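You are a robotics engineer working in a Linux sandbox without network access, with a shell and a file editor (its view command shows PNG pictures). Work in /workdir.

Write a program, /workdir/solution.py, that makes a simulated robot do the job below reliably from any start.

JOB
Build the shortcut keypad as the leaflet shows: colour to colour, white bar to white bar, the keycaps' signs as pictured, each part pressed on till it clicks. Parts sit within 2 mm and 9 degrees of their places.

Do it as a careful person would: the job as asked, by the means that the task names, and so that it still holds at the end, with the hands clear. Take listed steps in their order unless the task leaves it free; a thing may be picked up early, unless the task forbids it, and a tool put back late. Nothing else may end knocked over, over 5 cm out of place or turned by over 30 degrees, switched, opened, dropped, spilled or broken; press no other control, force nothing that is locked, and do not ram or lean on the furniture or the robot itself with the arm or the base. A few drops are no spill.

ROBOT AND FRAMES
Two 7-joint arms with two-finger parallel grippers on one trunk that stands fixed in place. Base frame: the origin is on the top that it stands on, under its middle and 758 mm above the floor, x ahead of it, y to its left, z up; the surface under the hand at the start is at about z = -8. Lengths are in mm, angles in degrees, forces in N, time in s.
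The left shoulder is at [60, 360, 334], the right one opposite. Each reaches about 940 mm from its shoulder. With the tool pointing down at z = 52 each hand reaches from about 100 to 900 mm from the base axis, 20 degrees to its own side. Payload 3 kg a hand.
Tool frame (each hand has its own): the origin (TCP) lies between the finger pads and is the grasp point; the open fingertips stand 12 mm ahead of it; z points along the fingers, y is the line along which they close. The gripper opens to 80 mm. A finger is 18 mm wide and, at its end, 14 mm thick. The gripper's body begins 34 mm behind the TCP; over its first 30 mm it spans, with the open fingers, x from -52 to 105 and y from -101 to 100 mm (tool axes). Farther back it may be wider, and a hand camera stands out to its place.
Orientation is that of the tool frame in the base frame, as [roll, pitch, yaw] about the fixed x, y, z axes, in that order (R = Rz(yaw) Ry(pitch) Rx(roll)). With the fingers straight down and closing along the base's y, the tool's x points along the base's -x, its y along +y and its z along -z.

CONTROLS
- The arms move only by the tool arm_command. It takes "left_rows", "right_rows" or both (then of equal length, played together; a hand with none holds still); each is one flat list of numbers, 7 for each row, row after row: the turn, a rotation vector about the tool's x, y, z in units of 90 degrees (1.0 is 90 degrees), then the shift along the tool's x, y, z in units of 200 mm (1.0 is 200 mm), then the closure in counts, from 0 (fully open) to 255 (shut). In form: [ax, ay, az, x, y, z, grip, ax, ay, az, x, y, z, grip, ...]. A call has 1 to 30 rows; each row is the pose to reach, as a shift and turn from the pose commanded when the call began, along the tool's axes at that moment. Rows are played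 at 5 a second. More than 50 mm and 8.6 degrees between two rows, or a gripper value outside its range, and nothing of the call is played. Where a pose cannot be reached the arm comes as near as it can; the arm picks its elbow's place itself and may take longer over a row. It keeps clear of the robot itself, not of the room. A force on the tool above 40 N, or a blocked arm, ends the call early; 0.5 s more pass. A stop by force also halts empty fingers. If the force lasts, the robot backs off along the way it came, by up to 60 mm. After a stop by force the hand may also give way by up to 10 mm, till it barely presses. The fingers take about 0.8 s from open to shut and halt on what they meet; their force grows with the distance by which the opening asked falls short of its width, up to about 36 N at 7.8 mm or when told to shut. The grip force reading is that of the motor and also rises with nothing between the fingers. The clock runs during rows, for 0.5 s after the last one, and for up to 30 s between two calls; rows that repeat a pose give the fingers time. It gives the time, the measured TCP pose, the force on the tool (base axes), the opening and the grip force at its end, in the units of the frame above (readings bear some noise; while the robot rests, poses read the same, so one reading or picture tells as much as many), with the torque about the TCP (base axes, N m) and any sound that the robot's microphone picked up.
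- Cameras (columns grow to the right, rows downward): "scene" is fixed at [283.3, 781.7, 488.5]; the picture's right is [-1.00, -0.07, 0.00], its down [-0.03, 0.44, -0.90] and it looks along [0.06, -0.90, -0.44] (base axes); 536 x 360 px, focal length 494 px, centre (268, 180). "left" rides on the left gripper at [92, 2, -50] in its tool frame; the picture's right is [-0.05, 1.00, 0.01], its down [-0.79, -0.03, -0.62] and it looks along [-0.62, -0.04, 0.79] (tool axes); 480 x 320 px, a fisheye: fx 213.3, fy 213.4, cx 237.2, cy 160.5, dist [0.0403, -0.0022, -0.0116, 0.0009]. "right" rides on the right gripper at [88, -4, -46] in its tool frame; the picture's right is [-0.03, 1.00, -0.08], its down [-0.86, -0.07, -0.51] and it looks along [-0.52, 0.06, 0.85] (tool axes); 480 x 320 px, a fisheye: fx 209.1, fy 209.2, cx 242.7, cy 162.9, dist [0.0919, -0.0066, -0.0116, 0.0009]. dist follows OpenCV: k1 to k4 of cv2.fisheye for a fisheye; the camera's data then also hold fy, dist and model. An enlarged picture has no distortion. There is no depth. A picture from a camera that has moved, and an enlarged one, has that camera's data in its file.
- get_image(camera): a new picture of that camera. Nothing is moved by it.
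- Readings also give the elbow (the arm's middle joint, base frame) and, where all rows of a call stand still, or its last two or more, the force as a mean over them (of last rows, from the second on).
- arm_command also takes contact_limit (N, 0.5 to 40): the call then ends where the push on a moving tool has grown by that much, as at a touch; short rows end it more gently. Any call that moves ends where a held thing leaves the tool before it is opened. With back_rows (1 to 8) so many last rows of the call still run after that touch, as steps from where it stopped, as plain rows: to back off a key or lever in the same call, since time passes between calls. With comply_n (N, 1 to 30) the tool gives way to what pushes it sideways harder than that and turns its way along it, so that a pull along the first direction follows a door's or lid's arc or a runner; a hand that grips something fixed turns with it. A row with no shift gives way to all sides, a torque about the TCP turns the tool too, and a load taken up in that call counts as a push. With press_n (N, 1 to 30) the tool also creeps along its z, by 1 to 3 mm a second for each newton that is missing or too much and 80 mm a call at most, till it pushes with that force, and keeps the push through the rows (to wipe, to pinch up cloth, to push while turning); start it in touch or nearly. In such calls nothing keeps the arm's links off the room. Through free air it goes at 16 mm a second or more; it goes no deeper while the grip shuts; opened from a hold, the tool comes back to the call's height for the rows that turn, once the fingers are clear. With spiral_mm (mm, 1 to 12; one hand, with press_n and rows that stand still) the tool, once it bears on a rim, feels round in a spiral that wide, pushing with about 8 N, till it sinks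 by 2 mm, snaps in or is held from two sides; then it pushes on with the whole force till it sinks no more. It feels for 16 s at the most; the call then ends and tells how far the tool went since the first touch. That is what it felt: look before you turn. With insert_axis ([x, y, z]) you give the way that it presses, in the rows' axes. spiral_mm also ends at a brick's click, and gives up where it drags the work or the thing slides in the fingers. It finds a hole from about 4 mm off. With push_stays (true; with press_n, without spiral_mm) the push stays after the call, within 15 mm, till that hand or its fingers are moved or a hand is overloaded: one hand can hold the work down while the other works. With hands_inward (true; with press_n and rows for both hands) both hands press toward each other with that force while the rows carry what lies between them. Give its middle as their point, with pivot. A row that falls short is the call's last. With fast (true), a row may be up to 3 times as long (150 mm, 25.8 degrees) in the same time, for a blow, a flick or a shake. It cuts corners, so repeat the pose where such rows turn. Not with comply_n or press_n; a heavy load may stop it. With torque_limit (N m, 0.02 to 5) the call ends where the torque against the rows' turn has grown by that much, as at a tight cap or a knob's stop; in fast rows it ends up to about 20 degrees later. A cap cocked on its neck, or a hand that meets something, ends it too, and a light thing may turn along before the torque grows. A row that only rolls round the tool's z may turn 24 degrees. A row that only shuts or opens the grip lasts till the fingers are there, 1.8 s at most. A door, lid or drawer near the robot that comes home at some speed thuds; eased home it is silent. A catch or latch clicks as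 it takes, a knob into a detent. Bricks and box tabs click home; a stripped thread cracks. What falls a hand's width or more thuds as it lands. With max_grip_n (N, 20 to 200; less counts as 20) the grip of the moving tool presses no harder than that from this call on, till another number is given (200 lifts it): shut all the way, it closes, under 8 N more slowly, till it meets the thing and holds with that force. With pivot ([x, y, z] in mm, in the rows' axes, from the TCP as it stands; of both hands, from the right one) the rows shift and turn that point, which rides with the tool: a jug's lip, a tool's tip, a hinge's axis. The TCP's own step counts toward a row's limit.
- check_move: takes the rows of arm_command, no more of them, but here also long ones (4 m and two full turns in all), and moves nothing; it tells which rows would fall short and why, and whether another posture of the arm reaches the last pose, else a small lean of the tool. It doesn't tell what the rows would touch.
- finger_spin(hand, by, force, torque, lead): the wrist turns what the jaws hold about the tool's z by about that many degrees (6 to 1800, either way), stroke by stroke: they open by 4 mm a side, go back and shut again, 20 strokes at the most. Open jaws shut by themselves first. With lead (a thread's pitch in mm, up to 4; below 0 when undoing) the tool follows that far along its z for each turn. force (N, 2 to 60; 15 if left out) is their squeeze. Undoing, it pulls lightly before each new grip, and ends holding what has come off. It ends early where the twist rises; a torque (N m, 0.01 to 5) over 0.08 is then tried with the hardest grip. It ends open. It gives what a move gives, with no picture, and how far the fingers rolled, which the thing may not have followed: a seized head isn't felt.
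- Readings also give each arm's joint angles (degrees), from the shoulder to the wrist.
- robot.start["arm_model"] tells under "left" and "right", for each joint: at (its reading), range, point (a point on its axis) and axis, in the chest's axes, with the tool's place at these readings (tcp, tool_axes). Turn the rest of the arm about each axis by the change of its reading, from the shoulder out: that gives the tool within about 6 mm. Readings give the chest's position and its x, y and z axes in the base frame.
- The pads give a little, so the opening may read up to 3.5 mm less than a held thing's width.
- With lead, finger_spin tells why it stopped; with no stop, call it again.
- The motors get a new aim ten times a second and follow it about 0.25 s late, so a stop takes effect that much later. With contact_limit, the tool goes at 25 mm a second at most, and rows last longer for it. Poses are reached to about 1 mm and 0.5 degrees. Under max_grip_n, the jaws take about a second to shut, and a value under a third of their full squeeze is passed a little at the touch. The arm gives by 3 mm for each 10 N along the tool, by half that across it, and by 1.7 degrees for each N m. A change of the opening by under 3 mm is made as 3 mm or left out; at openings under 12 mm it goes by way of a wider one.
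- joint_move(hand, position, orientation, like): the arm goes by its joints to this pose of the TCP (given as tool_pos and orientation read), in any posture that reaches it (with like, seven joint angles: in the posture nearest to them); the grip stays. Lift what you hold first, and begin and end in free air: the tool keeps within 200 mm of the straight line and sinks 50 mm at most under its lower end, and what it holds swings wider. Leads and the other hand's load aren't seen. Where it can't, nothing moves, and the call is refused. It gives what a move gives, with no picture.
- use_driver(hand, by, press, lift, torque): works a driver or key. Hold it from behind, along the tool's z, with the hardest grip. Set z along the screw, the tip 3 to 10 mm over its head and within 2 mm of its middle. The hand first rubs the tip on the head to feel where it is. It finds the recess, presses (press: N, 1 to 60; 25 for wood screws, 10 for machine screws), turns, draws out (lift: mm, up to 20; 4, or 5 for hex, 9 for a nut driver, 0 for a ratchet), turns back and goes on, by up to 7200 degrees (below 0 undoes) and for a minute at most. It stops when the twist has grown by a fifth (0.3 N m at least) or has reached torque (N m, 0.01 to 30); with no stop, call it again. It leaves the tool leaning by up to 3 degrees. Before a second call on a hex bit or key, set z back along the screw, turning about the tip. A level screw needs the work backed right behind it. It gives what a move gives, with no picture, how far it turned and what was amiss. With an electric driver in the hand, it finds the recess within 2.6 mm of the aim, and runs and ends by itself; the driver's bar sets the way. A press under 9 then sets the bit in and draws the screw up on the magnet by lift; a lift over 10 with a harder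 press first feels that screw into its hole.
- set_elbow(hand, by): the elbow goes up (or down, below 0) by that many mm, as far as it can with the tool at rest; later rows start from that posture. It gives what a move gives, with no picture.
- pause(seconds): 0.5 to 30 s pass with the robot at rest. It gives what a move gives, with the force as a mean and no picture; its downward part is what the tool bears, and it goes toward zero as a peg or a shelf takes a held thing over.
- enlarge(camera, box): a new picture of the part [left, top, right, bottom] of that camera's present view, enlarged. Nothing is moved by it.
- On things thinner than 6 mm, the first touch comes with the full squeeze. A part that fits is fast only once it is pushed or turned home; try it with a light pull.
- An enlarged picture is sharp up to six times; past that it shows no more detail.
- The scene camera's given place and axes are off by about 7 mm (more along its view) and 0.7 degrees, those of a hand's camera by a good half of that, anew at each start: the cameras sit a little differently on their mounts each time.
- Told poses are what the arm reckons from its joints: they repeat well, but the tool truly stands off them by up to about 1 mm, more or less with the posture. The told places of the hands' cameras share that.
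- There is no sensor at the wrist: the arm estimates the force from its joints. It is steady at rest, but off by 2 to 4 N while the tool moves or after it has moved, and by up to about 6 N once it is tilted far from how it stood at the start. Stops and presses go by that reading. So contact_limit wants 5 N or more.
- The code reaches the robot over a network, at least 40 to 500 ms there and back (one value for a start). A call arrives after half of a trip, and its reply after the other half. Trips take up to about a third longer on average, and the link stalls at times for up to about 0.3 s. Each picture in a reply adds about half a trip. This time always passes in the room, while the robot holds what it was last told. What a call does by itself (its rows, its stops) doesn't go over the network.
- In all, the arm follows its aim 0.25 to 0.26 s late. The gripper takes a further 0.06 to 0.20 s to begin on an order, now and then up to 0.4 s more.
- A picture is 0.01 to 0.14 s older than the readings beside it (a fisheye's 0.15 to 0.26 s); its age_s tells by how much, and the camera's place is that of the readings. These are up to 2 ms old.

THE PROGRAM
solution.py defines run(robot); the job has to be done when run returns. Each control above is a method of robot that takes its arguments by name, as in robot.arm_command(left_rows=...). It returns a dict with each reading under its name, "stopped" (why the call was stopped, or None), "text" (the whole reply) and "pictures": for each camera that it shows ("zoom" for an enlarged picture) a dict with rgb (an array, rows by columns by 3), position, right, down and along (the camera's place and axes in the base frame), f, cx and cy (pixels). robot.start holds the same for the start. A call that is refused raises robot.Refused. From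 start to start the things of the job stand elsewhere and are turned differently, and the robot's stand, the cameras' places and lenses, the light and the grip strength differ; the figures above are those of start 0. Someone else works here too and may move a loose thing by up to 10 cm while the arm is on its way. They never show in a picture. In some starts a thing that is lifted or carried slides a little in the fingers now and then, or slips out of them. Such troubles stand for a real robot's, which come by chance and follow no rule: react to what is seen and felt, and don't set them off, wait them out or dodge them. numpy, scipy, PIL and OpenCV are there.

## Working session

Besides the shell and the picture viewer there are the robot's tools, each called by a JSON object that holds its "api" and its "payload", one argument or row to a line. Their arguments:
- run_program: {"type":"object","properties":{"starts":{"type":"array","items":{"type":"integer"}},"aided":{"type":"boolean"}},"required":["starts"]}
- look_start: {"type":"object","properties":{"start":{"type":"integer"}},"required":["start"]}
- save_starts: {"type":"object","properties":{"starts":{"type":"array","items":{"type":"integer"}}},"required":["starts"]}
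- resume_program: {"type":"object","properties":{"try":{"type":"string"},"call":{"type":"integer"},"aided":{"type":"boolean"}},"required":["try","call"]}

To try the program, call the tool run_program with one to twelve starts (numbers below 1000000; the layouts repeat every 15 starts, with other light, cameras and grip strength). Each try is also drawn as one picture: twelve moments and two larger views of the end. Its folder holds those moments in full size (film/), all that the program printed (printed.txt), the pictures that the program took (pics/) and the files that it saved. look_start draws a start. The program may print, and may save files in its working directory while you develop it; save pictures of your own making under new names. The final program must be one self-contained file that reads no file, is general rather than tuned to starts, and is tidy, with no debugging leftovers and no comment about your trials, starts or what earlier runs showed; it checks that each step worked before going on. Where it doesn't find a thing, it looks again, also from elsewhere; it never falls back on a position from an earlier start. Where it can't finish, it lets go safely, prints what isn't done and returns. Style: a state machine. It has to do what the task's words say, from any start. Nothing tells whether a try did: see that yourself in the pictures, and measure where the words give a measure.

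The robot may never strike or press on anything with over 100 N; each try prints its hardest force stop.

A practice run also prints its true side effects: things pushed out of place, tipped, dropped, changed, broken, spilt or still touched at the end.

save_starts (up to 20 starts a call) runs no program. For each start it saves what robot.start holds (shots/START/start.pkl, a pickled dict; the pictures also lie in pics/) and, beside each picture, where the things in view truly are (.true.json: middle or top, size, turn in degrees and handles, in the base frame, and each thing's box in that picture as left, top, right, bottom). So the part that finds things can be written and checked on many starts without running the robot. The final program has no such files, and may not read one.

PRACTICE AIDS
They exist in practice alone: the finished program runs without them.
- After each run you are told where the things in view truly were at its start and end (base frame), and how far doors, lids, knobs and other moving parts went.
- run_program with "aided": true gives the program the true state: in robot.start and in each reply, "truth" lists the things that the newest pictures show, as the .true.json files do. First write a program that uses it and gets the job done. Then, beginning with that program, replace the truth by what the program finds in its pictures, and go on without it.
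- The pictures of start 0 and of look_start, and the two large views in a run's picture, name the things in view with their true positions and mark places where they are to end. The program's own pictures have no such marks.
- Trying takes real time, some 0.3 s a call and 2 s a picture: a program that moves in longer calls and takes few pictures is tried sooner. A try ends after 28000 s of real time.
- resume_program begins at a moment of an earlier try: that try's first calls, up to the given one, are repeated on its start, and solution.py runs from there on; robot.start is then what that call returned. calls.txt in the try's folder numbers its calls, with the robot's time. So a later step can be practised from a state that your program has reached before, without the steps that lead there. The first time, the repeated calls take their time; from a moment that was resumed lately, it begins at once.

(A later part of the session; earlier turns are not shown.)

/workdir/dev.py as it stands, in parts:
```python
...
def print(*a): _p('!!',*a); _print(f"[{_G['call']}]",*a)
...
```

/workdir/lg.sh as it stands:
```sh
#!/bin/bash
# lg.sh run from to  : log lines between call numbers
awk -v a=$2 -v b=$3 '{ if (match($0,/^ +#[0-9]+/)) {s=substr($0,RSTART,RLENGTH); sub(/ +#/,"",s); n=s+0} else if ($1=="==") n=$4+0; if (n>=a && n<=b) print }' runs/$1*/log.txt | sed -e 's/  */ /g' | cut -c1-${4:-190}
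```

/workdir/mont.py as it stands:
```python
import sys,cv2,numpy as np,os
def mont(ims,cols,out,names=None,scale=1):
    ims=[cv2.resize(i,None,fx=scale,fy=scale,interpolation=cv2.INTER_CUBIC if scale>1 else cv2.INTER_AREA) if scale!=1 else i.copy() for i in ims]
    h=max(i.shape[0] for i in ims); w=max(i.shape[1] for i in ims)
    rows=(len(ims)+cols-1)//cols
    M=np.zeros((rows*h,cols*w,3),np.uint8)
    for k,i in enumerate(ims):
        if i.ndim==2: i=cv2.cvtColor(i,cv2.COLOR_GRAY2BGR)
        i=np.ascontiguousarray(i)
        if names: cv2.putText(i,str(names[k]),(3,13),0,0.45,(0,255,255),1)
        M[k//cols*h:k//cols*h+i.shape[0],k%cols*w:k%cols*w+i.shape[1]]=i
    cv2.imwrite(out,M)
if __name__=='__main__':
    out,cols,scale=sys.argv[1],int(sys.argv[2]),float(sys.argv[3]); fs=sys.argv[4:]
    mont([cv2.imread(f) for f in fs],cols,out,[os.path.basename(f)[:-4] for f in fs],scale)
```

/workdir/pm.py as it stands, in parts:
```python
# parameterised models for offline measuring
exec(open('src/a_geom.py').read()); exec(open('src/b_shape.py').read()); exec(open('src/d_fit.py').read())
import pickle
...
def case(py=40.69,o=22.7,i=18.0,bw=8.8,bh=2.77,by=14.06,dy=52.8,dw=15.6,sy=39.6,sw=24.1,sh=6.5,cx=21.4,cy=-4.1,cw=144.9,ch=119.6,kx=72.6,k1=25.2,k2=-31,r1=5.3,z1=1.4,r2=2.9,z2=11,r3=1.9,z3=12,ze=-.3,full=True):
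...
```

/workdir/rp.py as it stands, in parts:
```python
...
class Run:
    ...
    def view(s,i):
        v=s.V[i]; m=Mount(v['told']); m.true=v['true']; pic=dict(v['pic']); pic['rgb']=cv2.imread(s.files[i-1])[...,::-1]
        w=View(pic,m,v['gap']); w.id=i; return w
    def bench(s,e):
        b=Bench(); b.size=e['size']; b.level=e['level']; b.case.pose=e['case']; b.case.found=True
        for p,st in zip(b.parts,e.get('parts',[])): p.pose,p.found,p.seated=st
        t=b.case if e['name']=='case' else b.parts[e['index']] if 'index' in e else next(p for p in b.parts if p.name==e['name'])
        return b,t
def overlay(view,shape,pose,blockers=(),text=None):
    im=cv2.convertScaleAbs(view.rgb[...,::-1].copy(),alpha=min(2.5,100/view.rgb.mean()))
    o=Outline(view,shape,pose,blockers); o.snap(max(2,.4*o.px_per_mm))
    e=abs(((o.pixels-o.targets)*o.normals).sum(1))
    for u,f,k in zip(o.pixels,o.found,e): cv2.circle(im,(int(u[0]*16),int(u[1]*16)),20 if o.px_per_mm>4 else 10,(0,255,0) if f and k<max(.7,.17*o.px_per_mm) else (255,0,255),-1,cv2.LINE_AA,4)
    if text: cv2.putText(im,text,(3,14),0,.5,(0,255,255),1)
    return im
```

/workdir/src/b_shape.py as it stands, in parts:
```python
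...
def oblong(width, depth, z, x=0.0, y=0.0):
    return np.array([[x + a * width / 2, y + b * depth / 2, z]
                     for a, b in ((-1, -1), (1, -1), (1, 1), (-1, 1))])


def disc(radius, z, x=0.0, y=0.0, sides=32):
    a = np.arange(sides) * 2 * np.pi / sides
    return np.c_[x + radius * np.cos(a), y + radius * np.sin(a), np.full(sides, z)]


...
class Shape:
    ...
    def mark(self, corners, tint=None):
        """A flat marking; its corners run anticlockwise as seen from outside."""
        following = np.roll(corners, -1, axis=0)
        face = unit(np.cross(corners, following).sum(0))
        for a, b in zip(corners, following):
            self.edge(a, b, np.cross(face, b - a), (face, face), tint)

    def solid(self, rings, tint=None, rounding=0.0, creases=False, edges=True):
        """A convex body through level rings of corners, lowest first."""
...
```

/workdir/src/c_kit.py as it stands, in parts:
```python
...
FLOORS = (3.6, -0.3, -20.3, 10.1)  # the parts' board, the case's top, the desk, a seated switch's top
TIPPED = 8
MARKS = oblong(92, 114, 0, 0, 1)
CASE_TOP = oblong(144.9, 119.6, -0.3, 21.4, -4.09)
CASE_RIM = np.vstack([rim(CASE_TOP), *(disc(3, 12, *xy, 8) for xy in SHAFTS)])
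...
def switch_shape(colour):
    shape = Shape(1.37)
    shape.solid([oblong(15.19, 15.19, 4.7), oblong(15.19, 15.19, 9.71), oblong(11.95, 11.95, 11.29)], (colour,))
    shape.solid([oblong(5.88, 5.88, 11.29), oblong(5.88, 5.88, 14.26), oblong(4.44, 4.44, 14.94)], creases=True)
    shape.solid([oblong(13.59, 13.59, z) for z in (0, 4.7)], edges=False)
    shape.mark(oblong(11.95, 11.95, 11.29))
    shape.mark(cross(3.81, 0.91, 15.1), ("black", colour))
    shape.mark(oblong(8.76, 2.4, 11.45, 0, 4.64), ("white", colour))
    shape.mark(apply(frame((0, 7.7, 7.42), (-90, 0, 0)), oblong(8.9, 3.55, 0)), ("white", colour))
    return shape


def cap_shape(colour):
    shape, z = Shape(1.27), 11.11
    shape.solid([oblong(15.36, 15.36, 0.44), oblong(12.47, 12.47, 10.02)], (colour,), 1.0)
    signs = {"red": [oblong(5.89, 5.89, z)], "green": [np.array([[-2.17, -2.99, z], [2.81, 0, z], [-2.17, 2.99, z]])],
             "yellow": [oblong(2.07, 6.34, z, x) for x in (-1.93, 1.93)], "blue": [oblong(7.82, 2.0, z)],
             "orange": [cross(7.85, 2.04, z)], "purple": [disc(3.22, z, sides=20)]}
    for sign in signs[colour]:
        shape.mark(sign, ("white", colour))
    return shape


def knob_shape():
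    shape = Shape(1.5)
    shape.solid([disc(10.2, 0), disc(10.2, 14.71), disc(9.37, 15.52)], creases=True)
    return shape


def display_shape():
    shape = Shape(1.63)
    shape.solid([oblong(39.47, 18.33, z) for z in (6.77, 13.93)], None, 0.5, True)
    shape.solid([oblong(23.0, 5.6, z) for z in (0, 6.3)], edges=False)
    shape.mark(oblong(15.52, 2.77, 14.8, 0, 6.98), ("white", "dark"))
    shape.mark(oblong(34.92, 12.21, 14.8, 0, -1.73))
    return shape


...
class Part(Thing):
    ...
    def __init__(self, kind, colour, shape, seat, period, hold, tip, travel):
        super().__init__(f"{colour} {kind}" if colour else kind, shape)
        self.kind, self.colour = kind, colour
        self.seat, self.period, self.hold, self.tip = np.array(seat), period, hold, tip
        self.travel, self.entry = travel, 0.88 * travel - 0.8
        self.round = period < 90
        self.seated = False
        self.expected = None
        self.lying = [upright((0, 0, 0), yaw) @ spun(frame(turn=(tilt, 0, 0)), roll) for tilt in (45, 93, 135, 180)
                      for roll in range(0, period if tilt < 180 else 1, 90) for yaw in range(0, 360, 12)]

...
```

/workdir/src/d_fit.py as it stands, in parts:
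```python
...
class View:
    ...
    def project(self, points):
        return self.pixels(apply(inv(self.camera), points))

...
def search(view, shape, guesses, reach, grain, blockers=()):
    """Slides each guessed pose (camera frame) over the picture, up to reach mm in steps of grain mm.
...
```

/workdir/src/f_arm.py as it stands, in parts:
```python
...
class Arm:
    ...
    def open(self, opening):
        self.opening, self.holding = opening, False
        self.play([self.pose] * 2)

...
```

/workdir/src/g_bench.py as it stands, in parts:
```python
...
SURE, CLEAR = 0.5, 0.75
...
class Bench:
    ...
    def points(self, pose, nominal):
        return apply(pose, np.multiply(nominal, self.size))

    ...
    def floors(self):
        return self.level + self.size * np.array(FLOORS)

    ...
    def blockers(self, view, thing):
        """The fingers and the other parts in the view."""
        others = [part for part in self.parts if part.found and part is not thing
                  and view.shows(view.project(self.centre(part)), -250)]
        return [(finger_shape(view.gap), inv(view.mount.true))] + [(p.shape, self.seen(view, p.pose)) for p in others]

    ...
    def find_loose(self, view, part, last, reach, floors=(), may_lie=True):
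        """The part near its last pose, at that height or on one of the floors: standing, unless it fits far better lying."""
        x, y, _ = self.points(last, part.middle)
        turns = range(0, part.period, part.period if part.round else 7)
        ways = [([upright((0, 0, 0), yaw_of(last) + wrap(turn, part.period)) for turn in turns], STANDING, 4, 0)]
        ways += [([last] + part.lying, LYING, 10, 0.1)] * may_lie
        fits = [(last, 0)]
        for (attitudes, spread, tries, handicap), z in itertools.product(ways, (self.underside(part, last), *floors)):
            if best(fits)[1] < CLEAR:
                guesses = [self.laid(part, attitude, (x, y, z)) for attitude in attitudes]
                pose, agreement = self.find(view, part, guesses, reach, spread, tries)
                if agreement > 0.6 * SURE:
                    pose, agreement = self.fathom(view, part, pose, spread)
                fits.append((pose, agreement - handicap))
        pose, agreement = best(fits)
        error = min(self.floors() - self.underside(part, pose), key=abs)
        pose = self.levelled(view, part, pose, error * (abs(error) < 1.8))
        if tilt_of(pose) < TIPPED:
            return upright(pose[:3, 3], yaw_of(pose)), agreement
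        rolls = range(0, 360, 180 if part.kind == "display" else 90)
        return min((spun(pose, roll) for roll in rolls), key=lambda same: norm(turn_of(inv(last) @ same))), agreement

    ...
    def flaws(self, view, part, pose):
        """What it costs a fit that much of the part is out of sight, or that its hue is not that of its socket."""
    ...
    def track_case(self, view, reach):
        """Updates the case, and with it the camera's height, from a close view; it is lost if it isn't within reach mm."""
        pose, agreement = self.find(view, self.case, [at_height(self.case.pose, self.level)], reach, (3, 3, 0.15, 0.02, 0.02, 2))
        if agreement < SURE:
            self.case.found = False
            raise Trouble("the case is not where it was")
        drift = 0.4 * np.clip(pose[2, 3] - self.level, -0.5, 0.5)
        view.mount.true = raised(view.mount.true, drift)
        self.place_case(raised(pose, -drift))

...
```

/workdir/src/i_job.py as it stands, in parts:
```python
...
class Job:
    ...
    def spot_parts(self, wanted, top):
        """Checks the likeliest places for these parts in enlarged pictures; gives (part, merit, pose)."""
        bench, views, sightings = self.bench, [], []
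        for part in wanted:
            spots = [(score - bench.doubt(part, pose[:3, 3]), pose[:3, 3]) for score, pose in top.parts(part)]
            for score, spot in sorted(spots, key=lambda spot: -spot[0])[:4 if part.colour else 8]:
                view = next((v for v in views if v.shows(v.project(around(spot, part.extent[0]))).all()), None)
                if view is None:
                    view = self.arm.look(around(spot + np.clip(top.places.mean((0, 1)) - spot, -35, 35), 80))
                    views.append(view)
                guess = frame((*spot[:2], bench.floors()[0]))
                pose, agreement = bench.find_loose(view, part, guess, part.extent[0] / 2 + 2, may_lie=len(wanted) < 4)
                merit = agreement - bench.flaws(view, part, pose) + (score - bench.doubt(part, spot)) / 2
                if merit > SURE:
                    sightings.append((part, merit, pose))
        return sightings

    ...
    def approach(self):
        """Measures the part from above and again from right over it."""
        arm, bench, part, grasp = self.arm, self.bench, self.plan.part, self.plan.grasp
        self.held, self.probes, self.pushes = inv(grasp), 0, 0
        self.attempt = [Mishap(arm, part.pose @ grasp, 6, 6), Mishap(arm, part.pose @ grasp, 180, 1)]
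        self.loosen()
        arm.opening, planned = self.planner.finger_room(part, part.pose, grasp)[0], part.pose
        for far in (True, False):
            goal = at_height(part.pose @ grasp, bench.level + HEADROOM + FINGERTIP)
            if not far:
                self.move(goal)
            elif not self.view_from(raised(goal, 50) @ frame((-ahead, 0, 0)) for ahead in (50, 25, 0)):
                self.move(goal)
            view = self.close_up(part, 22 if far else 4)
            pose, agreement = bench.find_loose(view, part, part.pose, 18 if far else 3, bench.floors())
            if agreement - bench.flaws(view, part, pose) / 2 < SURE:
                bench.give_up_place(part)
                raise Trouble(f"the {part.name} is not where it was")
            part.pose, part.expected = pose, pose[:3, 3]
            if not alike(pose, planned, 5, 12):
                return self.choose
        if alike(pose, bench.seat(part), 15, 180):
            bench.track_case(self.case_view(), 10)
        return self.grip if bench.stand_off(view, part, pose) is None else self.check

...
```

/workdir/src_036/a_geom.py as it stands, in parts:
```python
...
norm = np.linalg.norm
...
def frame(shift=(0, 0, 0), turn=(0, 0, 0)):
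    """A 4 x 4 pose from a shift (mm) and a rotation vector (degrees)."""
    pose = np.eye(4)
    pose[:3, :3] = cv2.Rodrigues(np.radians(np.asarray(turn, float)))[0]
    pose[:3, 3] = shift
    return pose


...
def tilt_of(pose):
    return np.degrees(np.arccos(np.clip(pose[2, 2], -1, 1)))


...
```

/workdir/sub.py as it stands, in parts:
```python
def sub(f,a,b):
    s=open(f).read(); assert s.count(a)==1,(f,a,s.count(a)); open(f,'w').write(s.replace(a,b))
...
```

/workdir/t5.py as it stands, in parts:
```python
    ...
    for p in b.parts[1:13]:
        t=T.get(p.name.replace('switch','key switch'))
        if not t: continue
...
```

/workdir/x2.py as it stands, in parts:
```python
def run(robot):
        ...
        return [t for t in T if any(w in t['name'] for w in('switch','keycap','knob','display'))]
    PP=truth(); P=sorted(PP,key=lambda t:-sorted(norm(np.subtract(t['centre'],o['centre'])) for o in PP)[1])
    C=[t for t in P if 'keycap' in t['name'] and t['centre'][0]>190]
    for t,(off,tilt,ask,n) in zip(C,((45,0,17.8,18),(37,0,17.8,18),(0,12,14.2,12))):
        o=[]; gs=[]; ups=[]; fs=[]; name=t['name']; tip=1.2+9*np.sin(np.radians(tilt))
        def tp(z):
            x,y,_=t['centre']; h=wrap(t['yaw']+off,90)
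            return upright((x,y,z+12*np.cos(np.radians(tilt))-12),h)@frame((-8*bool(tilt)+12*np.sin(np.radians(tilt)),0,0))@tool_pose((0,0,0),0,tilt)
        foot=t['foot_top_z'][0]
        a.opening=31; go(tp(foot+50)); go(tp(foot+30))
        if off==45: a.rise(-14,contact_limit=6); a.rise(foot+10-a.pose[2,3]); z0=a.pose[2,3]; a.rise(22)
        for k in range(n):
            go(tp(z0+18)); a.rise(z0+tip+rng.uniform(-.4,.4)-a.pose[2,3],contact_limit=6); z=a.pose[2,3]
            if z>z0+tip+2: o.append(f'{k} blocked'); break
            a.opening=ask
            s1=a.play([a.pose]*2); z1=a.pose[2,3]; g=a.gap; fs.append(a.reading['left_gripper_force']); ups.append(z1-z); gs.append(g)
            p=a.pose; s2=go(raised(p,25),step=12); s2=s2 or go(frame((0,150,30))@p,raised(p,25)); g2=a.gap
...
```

```bash
cd /workdir && ./lg.sh 039_start20 92 124 230 | head -50
```

```text
 #93 10r [317.6, -155.5, 93.1] F [-0.2, -1.4, -0.6] gap 40.8 
 #95 2r [317.6, -155.5, 93.0] F [-0.3, -1.4, -0.4] gap 52.8 
 #96 3r [317.6, -155.5, 93.0] F [-0.2, -1.4, -0.5] gap 52.8 
== approach call 96 t=143 real=154 right yellow switch
 PLAN cost 0.1 right yaw 0 rest None grasp -0/0 twist -75 radius 443 hand 99 fingers [24.43 7.39]
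 #99 4r [334.0, -142.2, 112.7] F [-1.8, -1.4, -2.6] gap 52.8 
 #100 joint_move [ 122 40 -37 157 96 -27 -171] [-30.9, -119.1, 535.1] 
 check: right hand would fall short: row 3, 4, 5, 6, 7, 8, 9, 10, 11, 12, 13, 14, 15, 16, 17, 18, 19 (row 3: joint 6, 7 at its end (1 is at the shoulder); short by 10.0 mm and 8.0 degrees; another posture of 
 check: right hand would fall short: row 3, 4, 5, 6, 7, 8, 9, 10, 11, 12, 13, 14, 15, 16, 17, 18, 19 (row 3: joint 6, 7 at its end (1 is at the shoulder); short by 9.0 mm and 8.0 degrees; another posture of t
 check: right hand would fall short: row 3, 4, 5, 6, 7, 8, 9, 10, 11, 12, 13, 14, 15, 16, 17, 18, 19 (row 3: joint 6, 7 at its end (1 is at the shoulder); short by 8.0 mm and 8.0 degrees; another posture of t
 check: right hand would fall short: row 3, 4, 5, 6, 7, 8, 9, 10, 11, 12, 13, 14, 15, 16, 17, 18, 19, 20, 21 (row 3: joint 6, 7 at its end (1 is at the shoulder); short by 8.0 mm and 7.0 degrees; another post
 check: right hand would fall short: row 3, 4, 5, 6, 7, 8, 9, 10, 11, 12, 13, 14, 15, 16, 17, 18, 19, 20, 21, 22, 23, 24, 25, 26, 27 (row 3: the arm would meet the robot's body; short by 17.0 mm and 0.0 degre
 check: right hand would fall short: row 5, 6, 7, 8, 9, 10, 11, 12, 13, 14, 15, 16, 17, 18, 19 (row 5: joint 6, 7 at its end (1 is at the shoulder); short by 3.0 mm and 9.0 degrees; another posture of the arm
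 check: right hand would fall short: row 3, 4, 5, 6, 7, 8, 9, 10, 11, 12, 13, 14, 15, 16, 17, 18, 19, 20, 21, 22, 23, 24, 25, 26, 27 (row 3: the arm would meet the robot's body; short by 4.0 mm and 0.0 degree
 check: right hand would fall short: row 5, 6, 7, 8, 9, 10, 11, 12, 13, 14, 15, 16, 17, 18, 19, 20, 21, 22, 23, 24 (row 5: joint 6, 7 at its end (1 is at the shoulder); short by 9.0 mm and 8.0 degrees; anothe
 check: right hand would fall short: row 3, 4, 5, 6, 7, 8, 9, 10, 11, 12, 13, 14, 15 (row 3: the arm would meet the robot's body; short by 48.0 mm and 0.0 degrees; another posture of the arm reaches the last 
 check: right hand would fall short: row 3, 4, 5, 6, 7, 8, 9, 10, 11, 12, 13, 14, 15 (row 3: joint 6, 7 at its end (1 is at the shoulder); short by 2.0 mm and 4.0 degrees; another posture of the arm reaches t
 check: right hand would fall short: row 3, 4, 5, 6, 7, 8, 9, 10, 11, 12, 13, 14, 15 (row 3: the arm would meet the robot's body; short by 33.0 mm and 0.0 degrees; another posture of the arm reaches the last 
 check: right hand would fall short: row 5, 6, 7, 8, 9, 10, 11, 12, 13, 14, 15, 16, 17, 18, 19, 20, 21, 22, 23, 24, 25, 26, 27, 28, 29 (row 5: joint 6, 7 at its end (1 is at the shoulder); short by 5.0 mm and
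 check: right hand would fall short: row 3, 4, 5, 6, 7, 8, 9, 10, 11, 12, 13, 14, 15, 16, 17, 18 (row 3: joint 6, 7 at its end (1 is at the shoulder); short by 7.0 mm and 0.0 degrees; another posture of the a
 check: right hand would fall short: row 4, 5, 6, 7, 8, 9, 10, 11, 12, 13, 14, 15, 16, 17, 18 (row 4: joint 6, 7 at its end (1 is at the shoulder); short by 1.0 mm and 12.0 degrees; another posture of the arm
 check: right hand would fall short: row 4, 5, 6, 7, 8, 9, 10, 11, 12, 13, 14, 15, 16, 17, 18 (row 4: joint 6, 7 at its end (1 is at the shoulder); short by 61.0 mm and 1.0 degrees; another posture of the arm
 check: right hand would fall short: row 2, 3, 4, 5, 6, 7, 8, 9, 10, 11, 12, 13, 14, 15, 16, 17, 18, 19 (row 2: joint 6, 7 at its end (1 is at the shoulder); short by 5.0 mm and 0.0 degrees; another posture o
 check: right hand would fall short: row 2, 3, 4, 5, 6, 7, 8, 9, 10, 11, 12, 13, 14, 15, 16, 17, 18, 19, 20, 21, 22 (row 2: joint 6, 7 at its end (1 is at the shoulder); short by 5.0 mm and 0.0 degrees; anoth
 check: right hand would fall short: row 2, 3, 4, 5, 6, 7, 8, 9, 10, 11, 12, 13, 14, 15, 16, 17, 18, 19, 20, 21, 22 (row 2: joint 6, 7 at its end (1 is at the shoulder); short by 5.0 mm and 0.0 degrees; anoth
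 check: right hand would fall short: row 2, 3, 4, 5, 6, 7, 8, 9, 10, 11, 12, 13, 14, 15, 16, 17, 18, 19, 20, 21, 22 (row 2: joint 6, 7 at its end (1 is at the shoulder); short by 5.0 mm and 0.0 degrees; anoth
!! Setback in approach: no way leads there
== recover call 119 t=148 real=165 right yellow switch
 #120 2r [334.3, -142.1, 112.8] F [-0.6, -1.6, -0.4] gap 24.8 
== approach call 120 t=154 real=166 right yellow switch
 PLAN cost 1.2 right yaw 0 rest None grasp 0/0 twist 105 radius 443 hand 61 fingers [24.43 7.39]
 #123 4r [334.3, -142.1, 112.7] F [-1.1, -2.6, -0.8] gap 24.8 
```

```bash
cd /workdir && cat > ld.py <<'E'
exec(open('rp.py').read())
def pname(n): return n.replace('key switch','switch').replace('volume ','')
def load(d):
    r=Run(d); D=pickle.load(open(r.d+'/data.pkl','rb')); return r,D
def mkbench(D):
    b=Bench(); b.size=D['size']; b.level=D['level']; b.case.pose=D['case']; b.case.found=True; b.paints=D['paints']; return b
def target(r,e):
    v=r.view(e['view']); c=[t for t in e['truth'] if t['name']==e['name']]
    return v,min(c,key=lambda t:norm(v.project(np.array(t['centre'],float))-v.size/2)) if c else None
RUNS=['039_start%d'%s for s in (16,17,20,22,23)]
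def sheet(ims,cols,size,out='v/a.png'):
    ims=[cv2.resize(i,(size,size),interpolation=cv2.INTER_AREA) for i in ims]; ims+=[ims[0]*0]*(-len(ims)%cols)
    cv2.imwrite(out,np.vstack([np.hstack(ims[i:i+cols]) for i in range(0,len(ims),cols)]))
E
cat > t26.py <<'E'
exec(open('ld.py').read())
import collections
seen=collections.Counter(); ims=[]
for d in RUNS:
    r,D=load(d)
    for e in D['data']:
        if e['kind']=='near':
            v,t=target(r,e)
            if t is None: print('no truth',d,e['name']); continue
            key=(t['name'].split()[-1],round(t['tilt']/15)); seen[key]+=1
            if seen[key] in (1,4) or (seen[key]==2 and key[0]=='display'):
                im=cv2.resize(cv2.convertScaleAbs(v.rgb[...,::-1].copy(),alpha=min(2.5,100/v.rgb.mean())),(300,300)); cv2.putText(im,f"{d[-2:]} v{v.id} {t['tilt']}",(3,14),0,.5,(0,255,255),1); ims.append((key,im))
print(seen); ims.sort(key=lambda a:a[0]); sheet([i for _,i in ims],6,300)
E
python t26.py
```

```text
Counter({('keycap', 7): 33, ('switch', 6): 24, ('keycap', 12): 14, ('switch', 9): 14, ('knob', 12): 8, ('knob', 6): 8, ('switch', 5): 4, ('display', 11): 2, ('keycap', 3): 2, ('display', 12): 2, ('display', 2): 2, ('display', 6): 2})
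```

View /workdir/v/a.png

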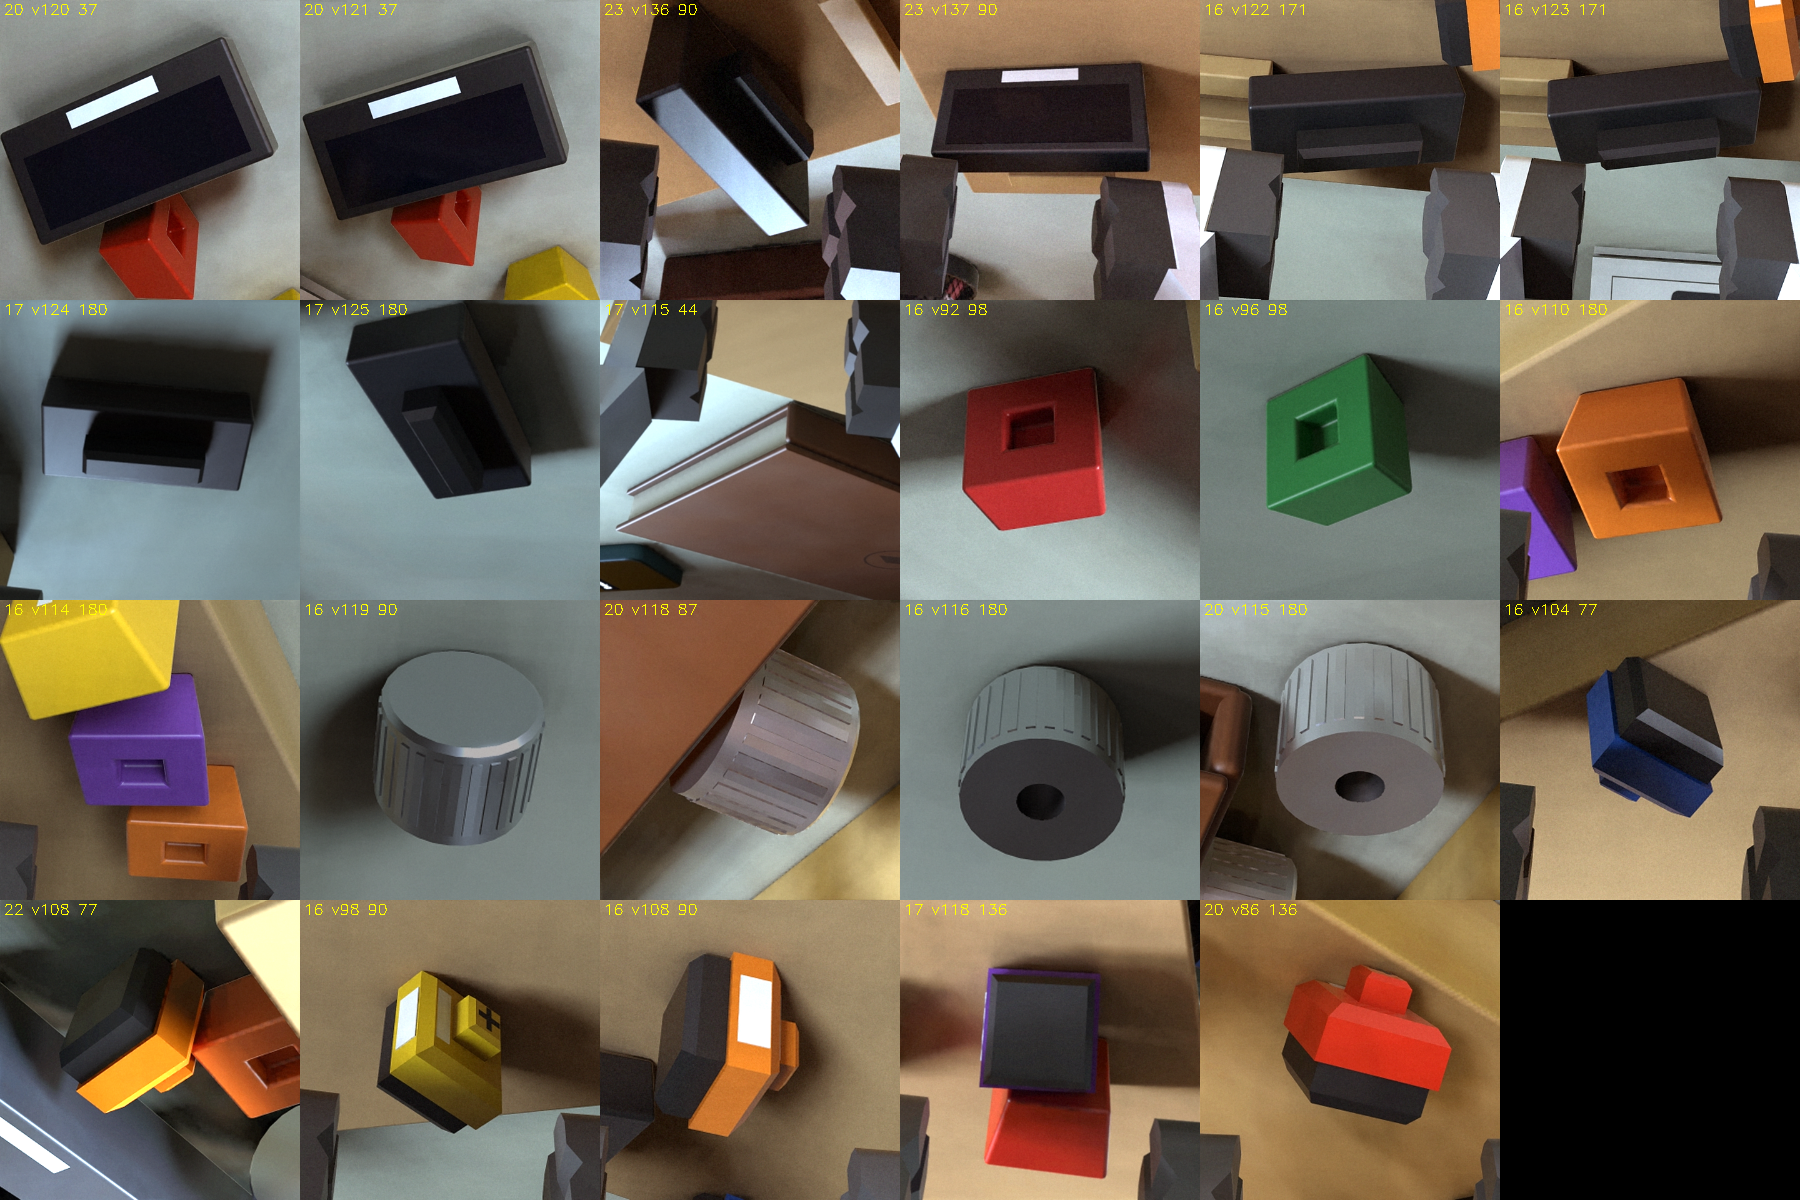

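```bash
cd /workdir && cat > e.py <<'E'
from sub import *
f='src/c_kit.py'
sub(f,'''    shape.solid([oblong(13.59, 13.59, z) for z in (0, 4.7)], edges=False)
''','''    shape.plug([oblong(11.6, 11.6, 0), oblong(13.59, 13.59, 1.2), oblong(13.59, 13.59, 4.7)])
''')
sub(f,'''    shape.solid([oblong(23.0, 5.6, z) for z in (0, 6.3)], edges=False)
''','''    shape.plug([oblong(21.0, 3.6, 0), oblong(23.0, 5.6, 1.2), oblong(23.0, 5.6, 6.3)])
''')
sub(f,'''        shape.mark(sign, ("white", colour))
''','''        shape.mark(sign, ("white", colour))
    shape.mark(oblong(6.6, 6.6, -0.5)[::-1])
''')
sub(f,'''disc(9.37, 15.52)], creases=True)
''','''disc(9.37, 15.52)], creases=True)
    shape.mark(disc(3.05, 0, sides=16)[::-1])
''')
f='src/b_shape.py'
s=open(f).read().rstrip('\n')+'''

    def plug(self, rings):
        """A dark body under a part; it lies in shadow, and so has no edges, unless it is seen from below."""
        self.solid(rings, edges=False)
        for ring in rings:
            self.mark(ring[::-1])
'''
open(f,'w').write(s)
E
python e.py; head -c 100 src/c_kit.py | od -c | head -2
cat > t27.py <<'E'
exec(open('ld.py').read())
kind=sys.argv[1]; only=sys.argv[2] if len(sys.argv)>2 else ''
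rng=np.random.default_rng(0); res=[]
def work(d):
    r,D=load(d); out=[]; rng=np.random.default_rng(0)
    for e in D['data']:
        if e['kind']==kind and only in e['name']:
            v,t=target(r,e); b=mkbench(D); p=next(p for p in b.parts if p.name==pname(t['name'])); c=np.array(t['centre'],float)
            if c[2]<-60: continue
            g=frame((*(c[:2]+rng.normal(0,1,2)),b.floors()[0])); t0=time.time()
            g=frame((*g[:2,3],t['foot_top_z'][0]))
            pose,q=b.find_loose(v,p,g,18 if kind=='far' else 4,b.floors())
            err=b.points(pose,p.middle)-c
            s=f"{d[-2:]} v{v.id} {t['tilt']}/{tilt_of(pose):.0f} q{q:.2f} f{b.flaws(v,p,pose):.2f}"
            bad=abs(t['tilt']-tilt_of(pose))>5 or norm(err)>2.5
            out.append((bad,q,s+f" {p.name} err {err} {time.time()-t0:.1f}s",cv2.putText(cv2.resize(overlay(v,p.shape,b.seen(v,pose),b.blockers(v,p)),(360,360),interpolation=cv2.INTER_AREA),s,(3,14),0,.5,(0,255,255),1),d,v.id,p.name,pose))
    return out
from multiprocessing import Pool
cv2.setNumThreads(1)
res=sum(Pool(2).map(work,RUNS),[])
pickle.dump([x[:3]+x[4:] for x in res],open(f'/tmp/fits_{kind}.pkl','wb'))
res.sort(key=lambda x:(not x[0],x[1]))
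print(len(res),'bad',sum(x[0] for x in res),'median q',np.median([x[1] for x in res]))
for x in res[:20]: print(x[0],x[2])
sheet([x[3] for x in res[:20]],5,360)
E
OMP_NUM_THREADS=1 python t27.py near
```

```text
0000000  \n  \n   #       -   -   -   -   -   -   -   -   -   -   -   -
0000020   -   -   -   -   -   -   -   -   -   -   -   -   -   -   -   -
115 bad 26 median q 0.7695652173913042
True 17 v116 44/0 q0.00 f1.67 orange keycap err [-0.67  0.35 -7.88] 0.4s
True 23 v111 98/0 q0.00 f1.61 yellow keycap err [-2.44 -0.39 -3.55] 0.4s
True 23 v112 98/0 q0.30 f1.00 yellow keycap err [ 2.15  1.29 -3.55] 0.6s
True 17 v110 90/89 q0.45 f0.01 blue switch err [ 0.9   4.83 19.92] 3.0s
True 17 v107 98/93 q0.47 f0.28 yellow keycap err [-8.64  1.53 -0.17] 1.5s
True 17 v101 98/83 q0.49 f0.00 red keycap err [-5.2   2.84  0.81] 1.2s
True 22 v94 136/42 q0.50 f0.06 green switch err [ 0.81 -2.75 -1.02] 3.4s
True 16 v104 77/49 q0.53 f0.46 blue switch err [ 2.35 -5.79 -2.25] 3.9s
True 17 v115 44/0 q0.54 f0.70 orange keycap err [-1.62 -5.3  -7.34] 0.7s
True 17 v109 90/41 q0.58 f0.78 blue switch err [ 8.13  5.76 24.68] 2.6s
True 17 v100 98/41 q0.58 f0.06 red keycap err [-1.15  1.24  1.74] 1.2s
True 22 v108 77/44 q0.61 f1.30 orange switch err [-0.38  2.61 24.89] 2.9s
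True 22 v107 77/48 q0.65 f0.58 orange switch err [-2.46  4.47 28.26] 3.1s
True 22 v120 86/95 q0.67 f0.28 knob err [  0.84   1.45 -22.48] 2.3s
True 17 v106 98/85 q0.67 f0.46 yellow keycap err [-11.79   4.48  36.91] 1.5s
True 20 v117 87/0 q0.69 f0.84 knob err [ 4.05  5.09 24.8 ] 2.0s
True 16 v120 90/50 q0.70 f1.01 knob err [ 7.85  5.21 32.31] 1.4s
True 20 v118 87/96 q0.71 f0.72 knob err [-2.69 -4.95 31.45] 1.7s
True 22 v123 90/92 q0.73 f0.00 knob err [2.28 1.26 2.58] 2.2s
True 17 v125 180/180 q0.73 f0.00 display err [ 1.49 -1.8  -1.12] 2.8s
```

View /workdir/v/a.png

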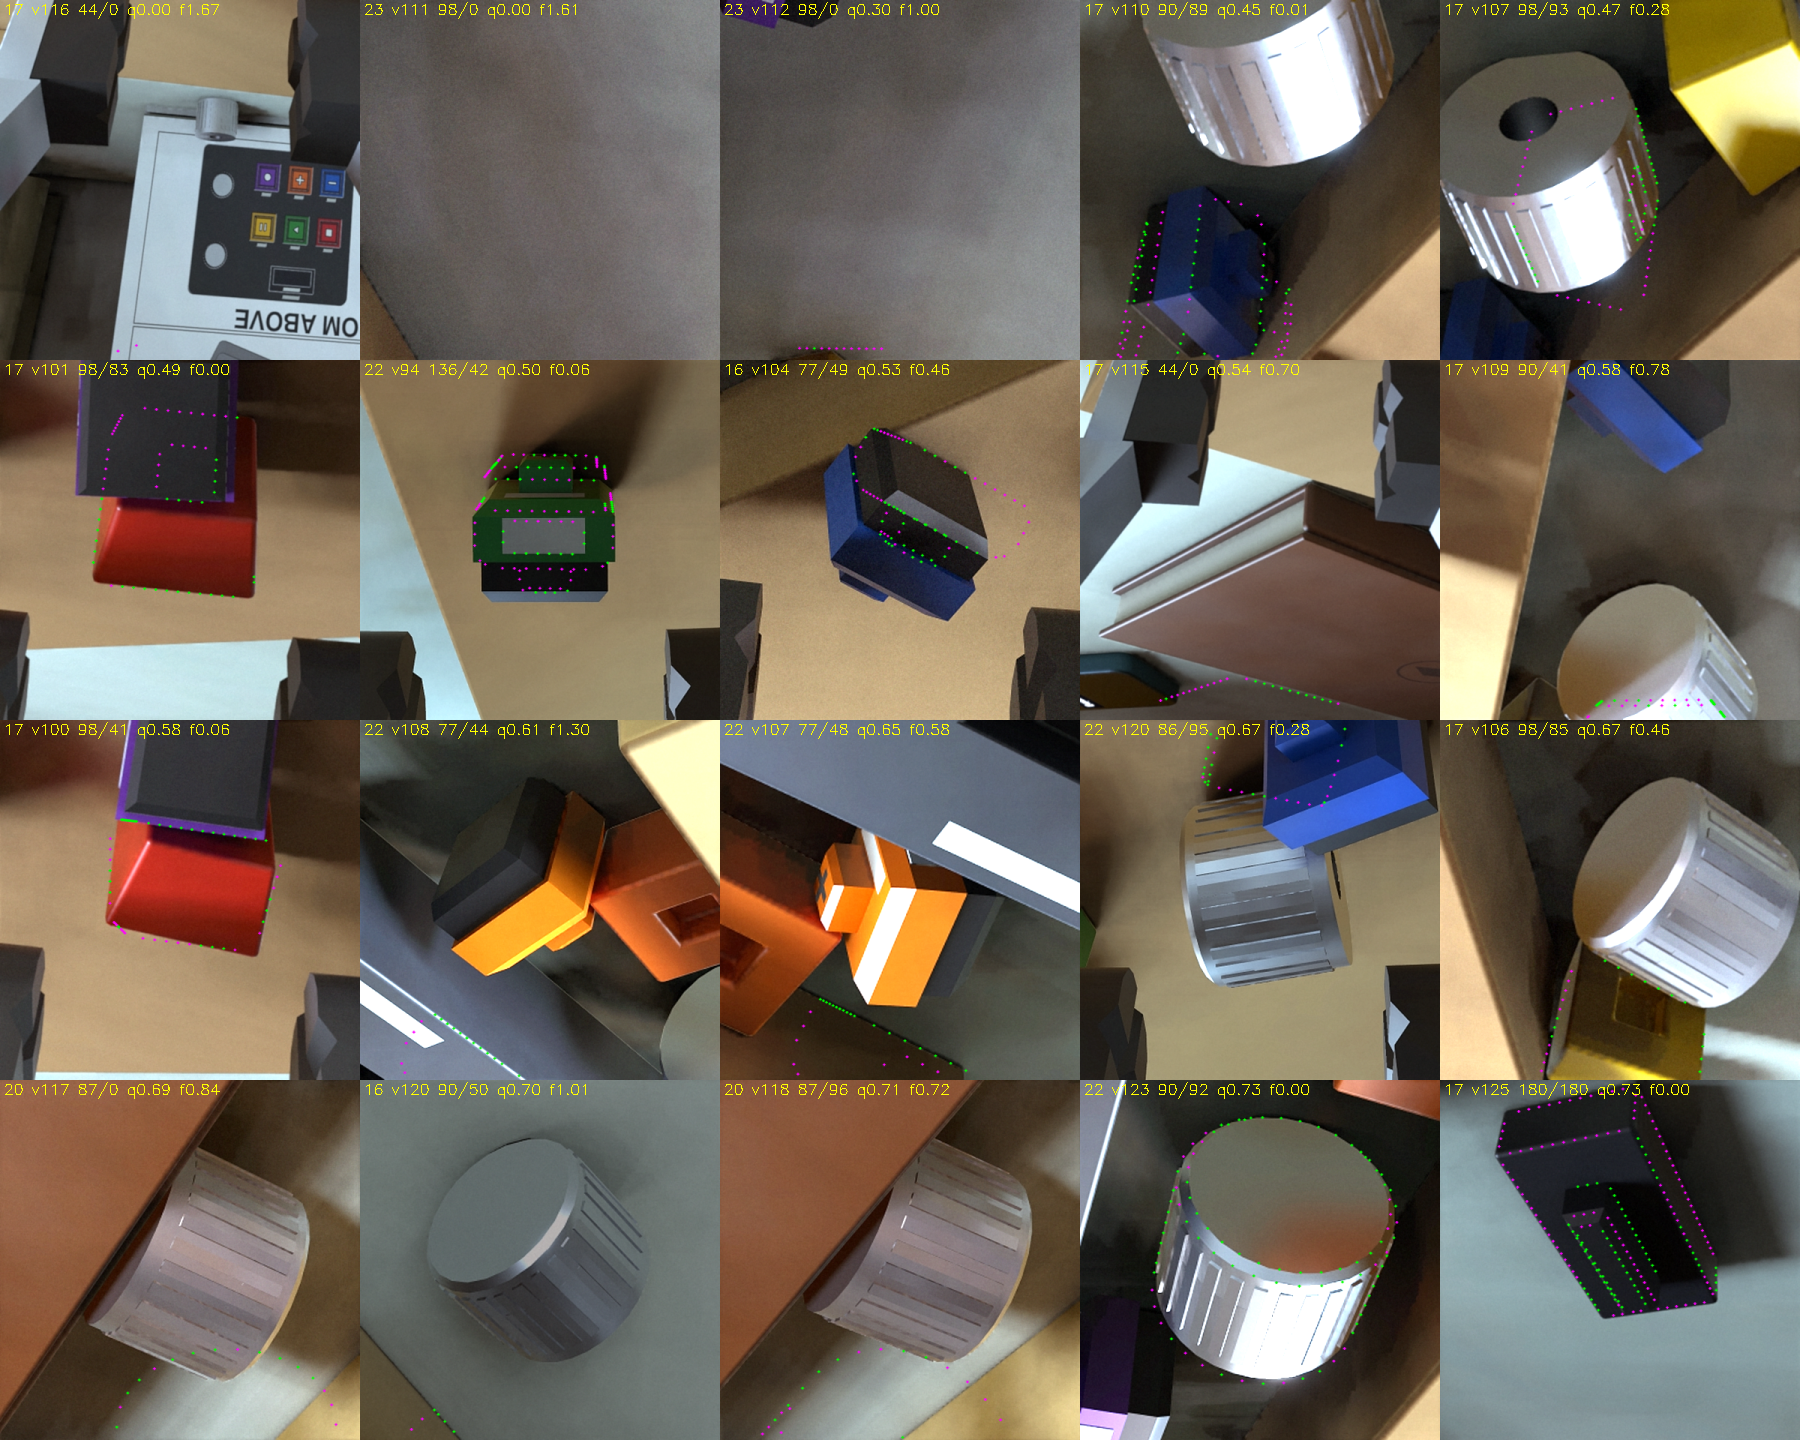

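```bash
cd /workdir && python - <<'E'
import glob,re,numpy as np
rows=[]
for f in sorted(glob.glob('runs/03[0-8]*/log.txt')):
    st=''
    for l in open(f):
        if l.startswith('=='): st=l.split()[1]
        m=re.search(r'find\w* v(\d+) (.*?) q=([\d.]+).*hue ([\d.]+)',l)
        if m and st=='approach': rows.append((float(m[3]),float(m[4]),m[2],f[5:17],m[1]))
a=np.array([r[:2] for r in rows]); print(len(a),np.percentile(a[:,1],[50,90,99]))
for r in sorted(rows,key=lambda r:r[0]-r[1])[:40]: print(r)
E
```

```text
517 [0.01   0.064  0.1768]
(0.35, 0.8, 'blue switch', '036_start61/', '96')
(0.0, 0.06, 'orange keycap', '031_start56/', '141')
(0.0, 0.06, 'orange keycap', '038_start63/', '129')
(0.11, 0.09, 'yellow keycap', '038_start69/', '98')
(0.11, 0.06, 'red keycap', '031_start58/', '123')
(0.88, 0.15, 'red keycap', '036_start45/', '113')
(1.0, 0.25, 'green keycap', '031_start53/', '115')
(0.99, 0.24, 'green keycap', '031_start58/', '115')
(0.76, 0.0, 'orange keycap', '038_start74/', '224')
(0.95, 0.16, 'red switch', '036_start72/', '83')
(0.99, 0.2, 'green switch', '038_start60/', '43')
(0.79, 0.0, 'orange keycap', '038_start74/', '225')
(0.99, 0.19, 'green switch', '031_start53/', '64')
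(0.88, 0.06, 'red switch', '031_start45/', '71')
(1.0, 0.18, 'green keycap', '031_start53/', '116')
(0.89, 0.07, 'red switch', '036_start45/', '62')
(0.83, 0.0, 'orange switch', '036_start54/', '96')
(0.88, 0.05, 'red keycap', '038_start60/', '103')
(0.95, 0.12, 'green switch', '038_start76/', '51')
(0.85, 0.01, 'orange keycap', '036_start45/', '129')
(0.85, 0.01, 'orange switch', '036_start54/', '97')
(0.94, 0.1, 'green switch', '038_start74/', '67')
(0.88, 0.03, 'blue switch', '031_start45/', '103')
(0.99, 0.14, 'red switch', '036_start72/', '84')
(1.0, 0.15, 'green keycap', '036_start74/', '120')
(1.0, 0.15, 'green switch', '038_start60/', '44')
(0.91, 0.06, 'yellow keycap', '038_start60/', '88')
(0.88, 0.02, 'purple switch', '031_start54/', '72')
(0.89, 0.03, 'yellow switch', '031_start55/', '34')
(1.0, 0.14, 'red keycap', '036_start45/', '114')
(0.94, 0.08, 'orange switch', '036_start72/', '103')
(0.87, 0.0, 'yellow switch', '031_start55/', '36')
(1.0, 0.13, 'red keycap', '031_start57/', '127')
(1.0, 0.13, 'red keycap', '031_start57/', '128')
(1.0, 0.13, 'green keycap', '031_start58/', '116')
(0.88, 0.01, 'yellow switch', '031_start59/', '35')
(0.98, 0.11, 'green switch', '036_start45/', '52')
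(0.91, 0.04, 'yellow keycap', '036_start45/', '98')
(0.88, 0.01, 'purple switch', '036_start54/', '75')
(0.97, 0.1, 'red switch', '036_start71/', '55')
```

```bash
cd /workdir && cat > e.py <<'E'
from sub import *
f='src/g_bench.py'
sub(f,'''fits.append((pose, agreement - handicap))''','''fits.append((pose, agreement - handicap - self.flaws(view, part, pose)))''')
f='src/i_job.py'
sub(f,'''merit = agreement - bench.flaws(view, part, pose) + (score''','''merit = agreement + (score''')
sub(f,'''if agreement - bench.flaws(view, part, pose) / 2 < SURE:''','''if agreement < SURE:''')
f='src/c_kit.py'
sub(f,'''TIPPED = 8
''','''TIPPED = 8
LYING_TILTS = {"switch": (40, 82, 136, 180), "keycap": (45, 98, 180), "knob": (45, 90, 180), "display": (40, 90, 180)}
''')
sub(f,'''for tilt in (45, 93, 135, 180)''','''for tilt in LYING_TILTS[kind]''')
E
python e.py; sed -i 's/            if c\[2\]<-60: continue/            if c[2]<-30 or any(0<norm(np.array(o["centre"])-c)<23 for o in e["truth"]) or not v.shows(v.project(c),100): continue/' t27.py; OMP_NUM_THREADS=1 python t27.py near
```

```text
87 bad 10 median q 0.7552005416138494
True 17 v109 90/0 q0.00 f0.47 blue switch err [ 0.3  -1.21 -0.76] 2.6s
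True 17 v107 98/105 q0.34 f0.28 yellow keycap err [5.09 6.33 4.9 ] 1.4s
True 17 v110 90/87 q0.37 f0.22 blue switch err [ 7.82  7.13 25.5 ] 3.1s
True 22 v113 90/82 q0.45 f0.00 purple switch err [ 0.09  1.38 -0.13] 3.8s
True 17 v106 98/34 q0.46 f0.21 yellow keycap err [ 2.91 -0.87 18.4 ] 1.4s
True 22 v120 86/0 q0.48 f0.00 knob err [ 0.14  0.98 -1.89] 2.5s
True 22 v123 90/92 q0.73 f0.00 knob err [2.32 1.29 2.63] 1.9s
True 17 v125 180/180 q0.73 f0.00 display err [ 1.49 -1.8  -1.12] 3.0s
True 23 v134 180/0 q0.78 f0.00 knob err [-0.12 -1.41 -0.09] 0.3s
True 23 v137 90/90 q0.90 f0.00 display err [ 3.02 -0.83 -0.49] 1.3s
False 20 v118 87/86 q0.39 f0.00 knob err [-1.14  0.64  0.38] 2.4s
False 20 v97 90/90 q0.55 f0.06 yellow switch err [-0.52 -0.59  0.5 ] 3.3s
False 20 v94 98/99 q0.56 f0.13 green keycap err [0.01 0.35 0.28] 2.3s
False 20 v117 87/87 q0.60 f0.00 knob err [-0.86  0.19  0.2 ] 2.0s
False 20 v85 136/135 q0.62 f0.21 red switch err [ 0.46 -0.17  1.66] 3.3s
False 22 v94 136/136 q0.63 f0.12 green switch err [0.53 0.06 0.29] 3.2s
False 22 v90 136/136 q0.63 f0.04 red switch err [ 0.98 -0.72 -0.29] 3.3s
False 20 v108 90/91 q0.64 f0.01 orange switch err [ 0.53 -0.47  0.26] 3.4s
False 22 v93 136/136 q0.64 f0.07 green switch err [0.44 0.46 0.33] 4.4s
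False 20 v91 136/136 q0.65 f0.20 green switch err [-0.62  0.25  0.9 ] 3.2s
```

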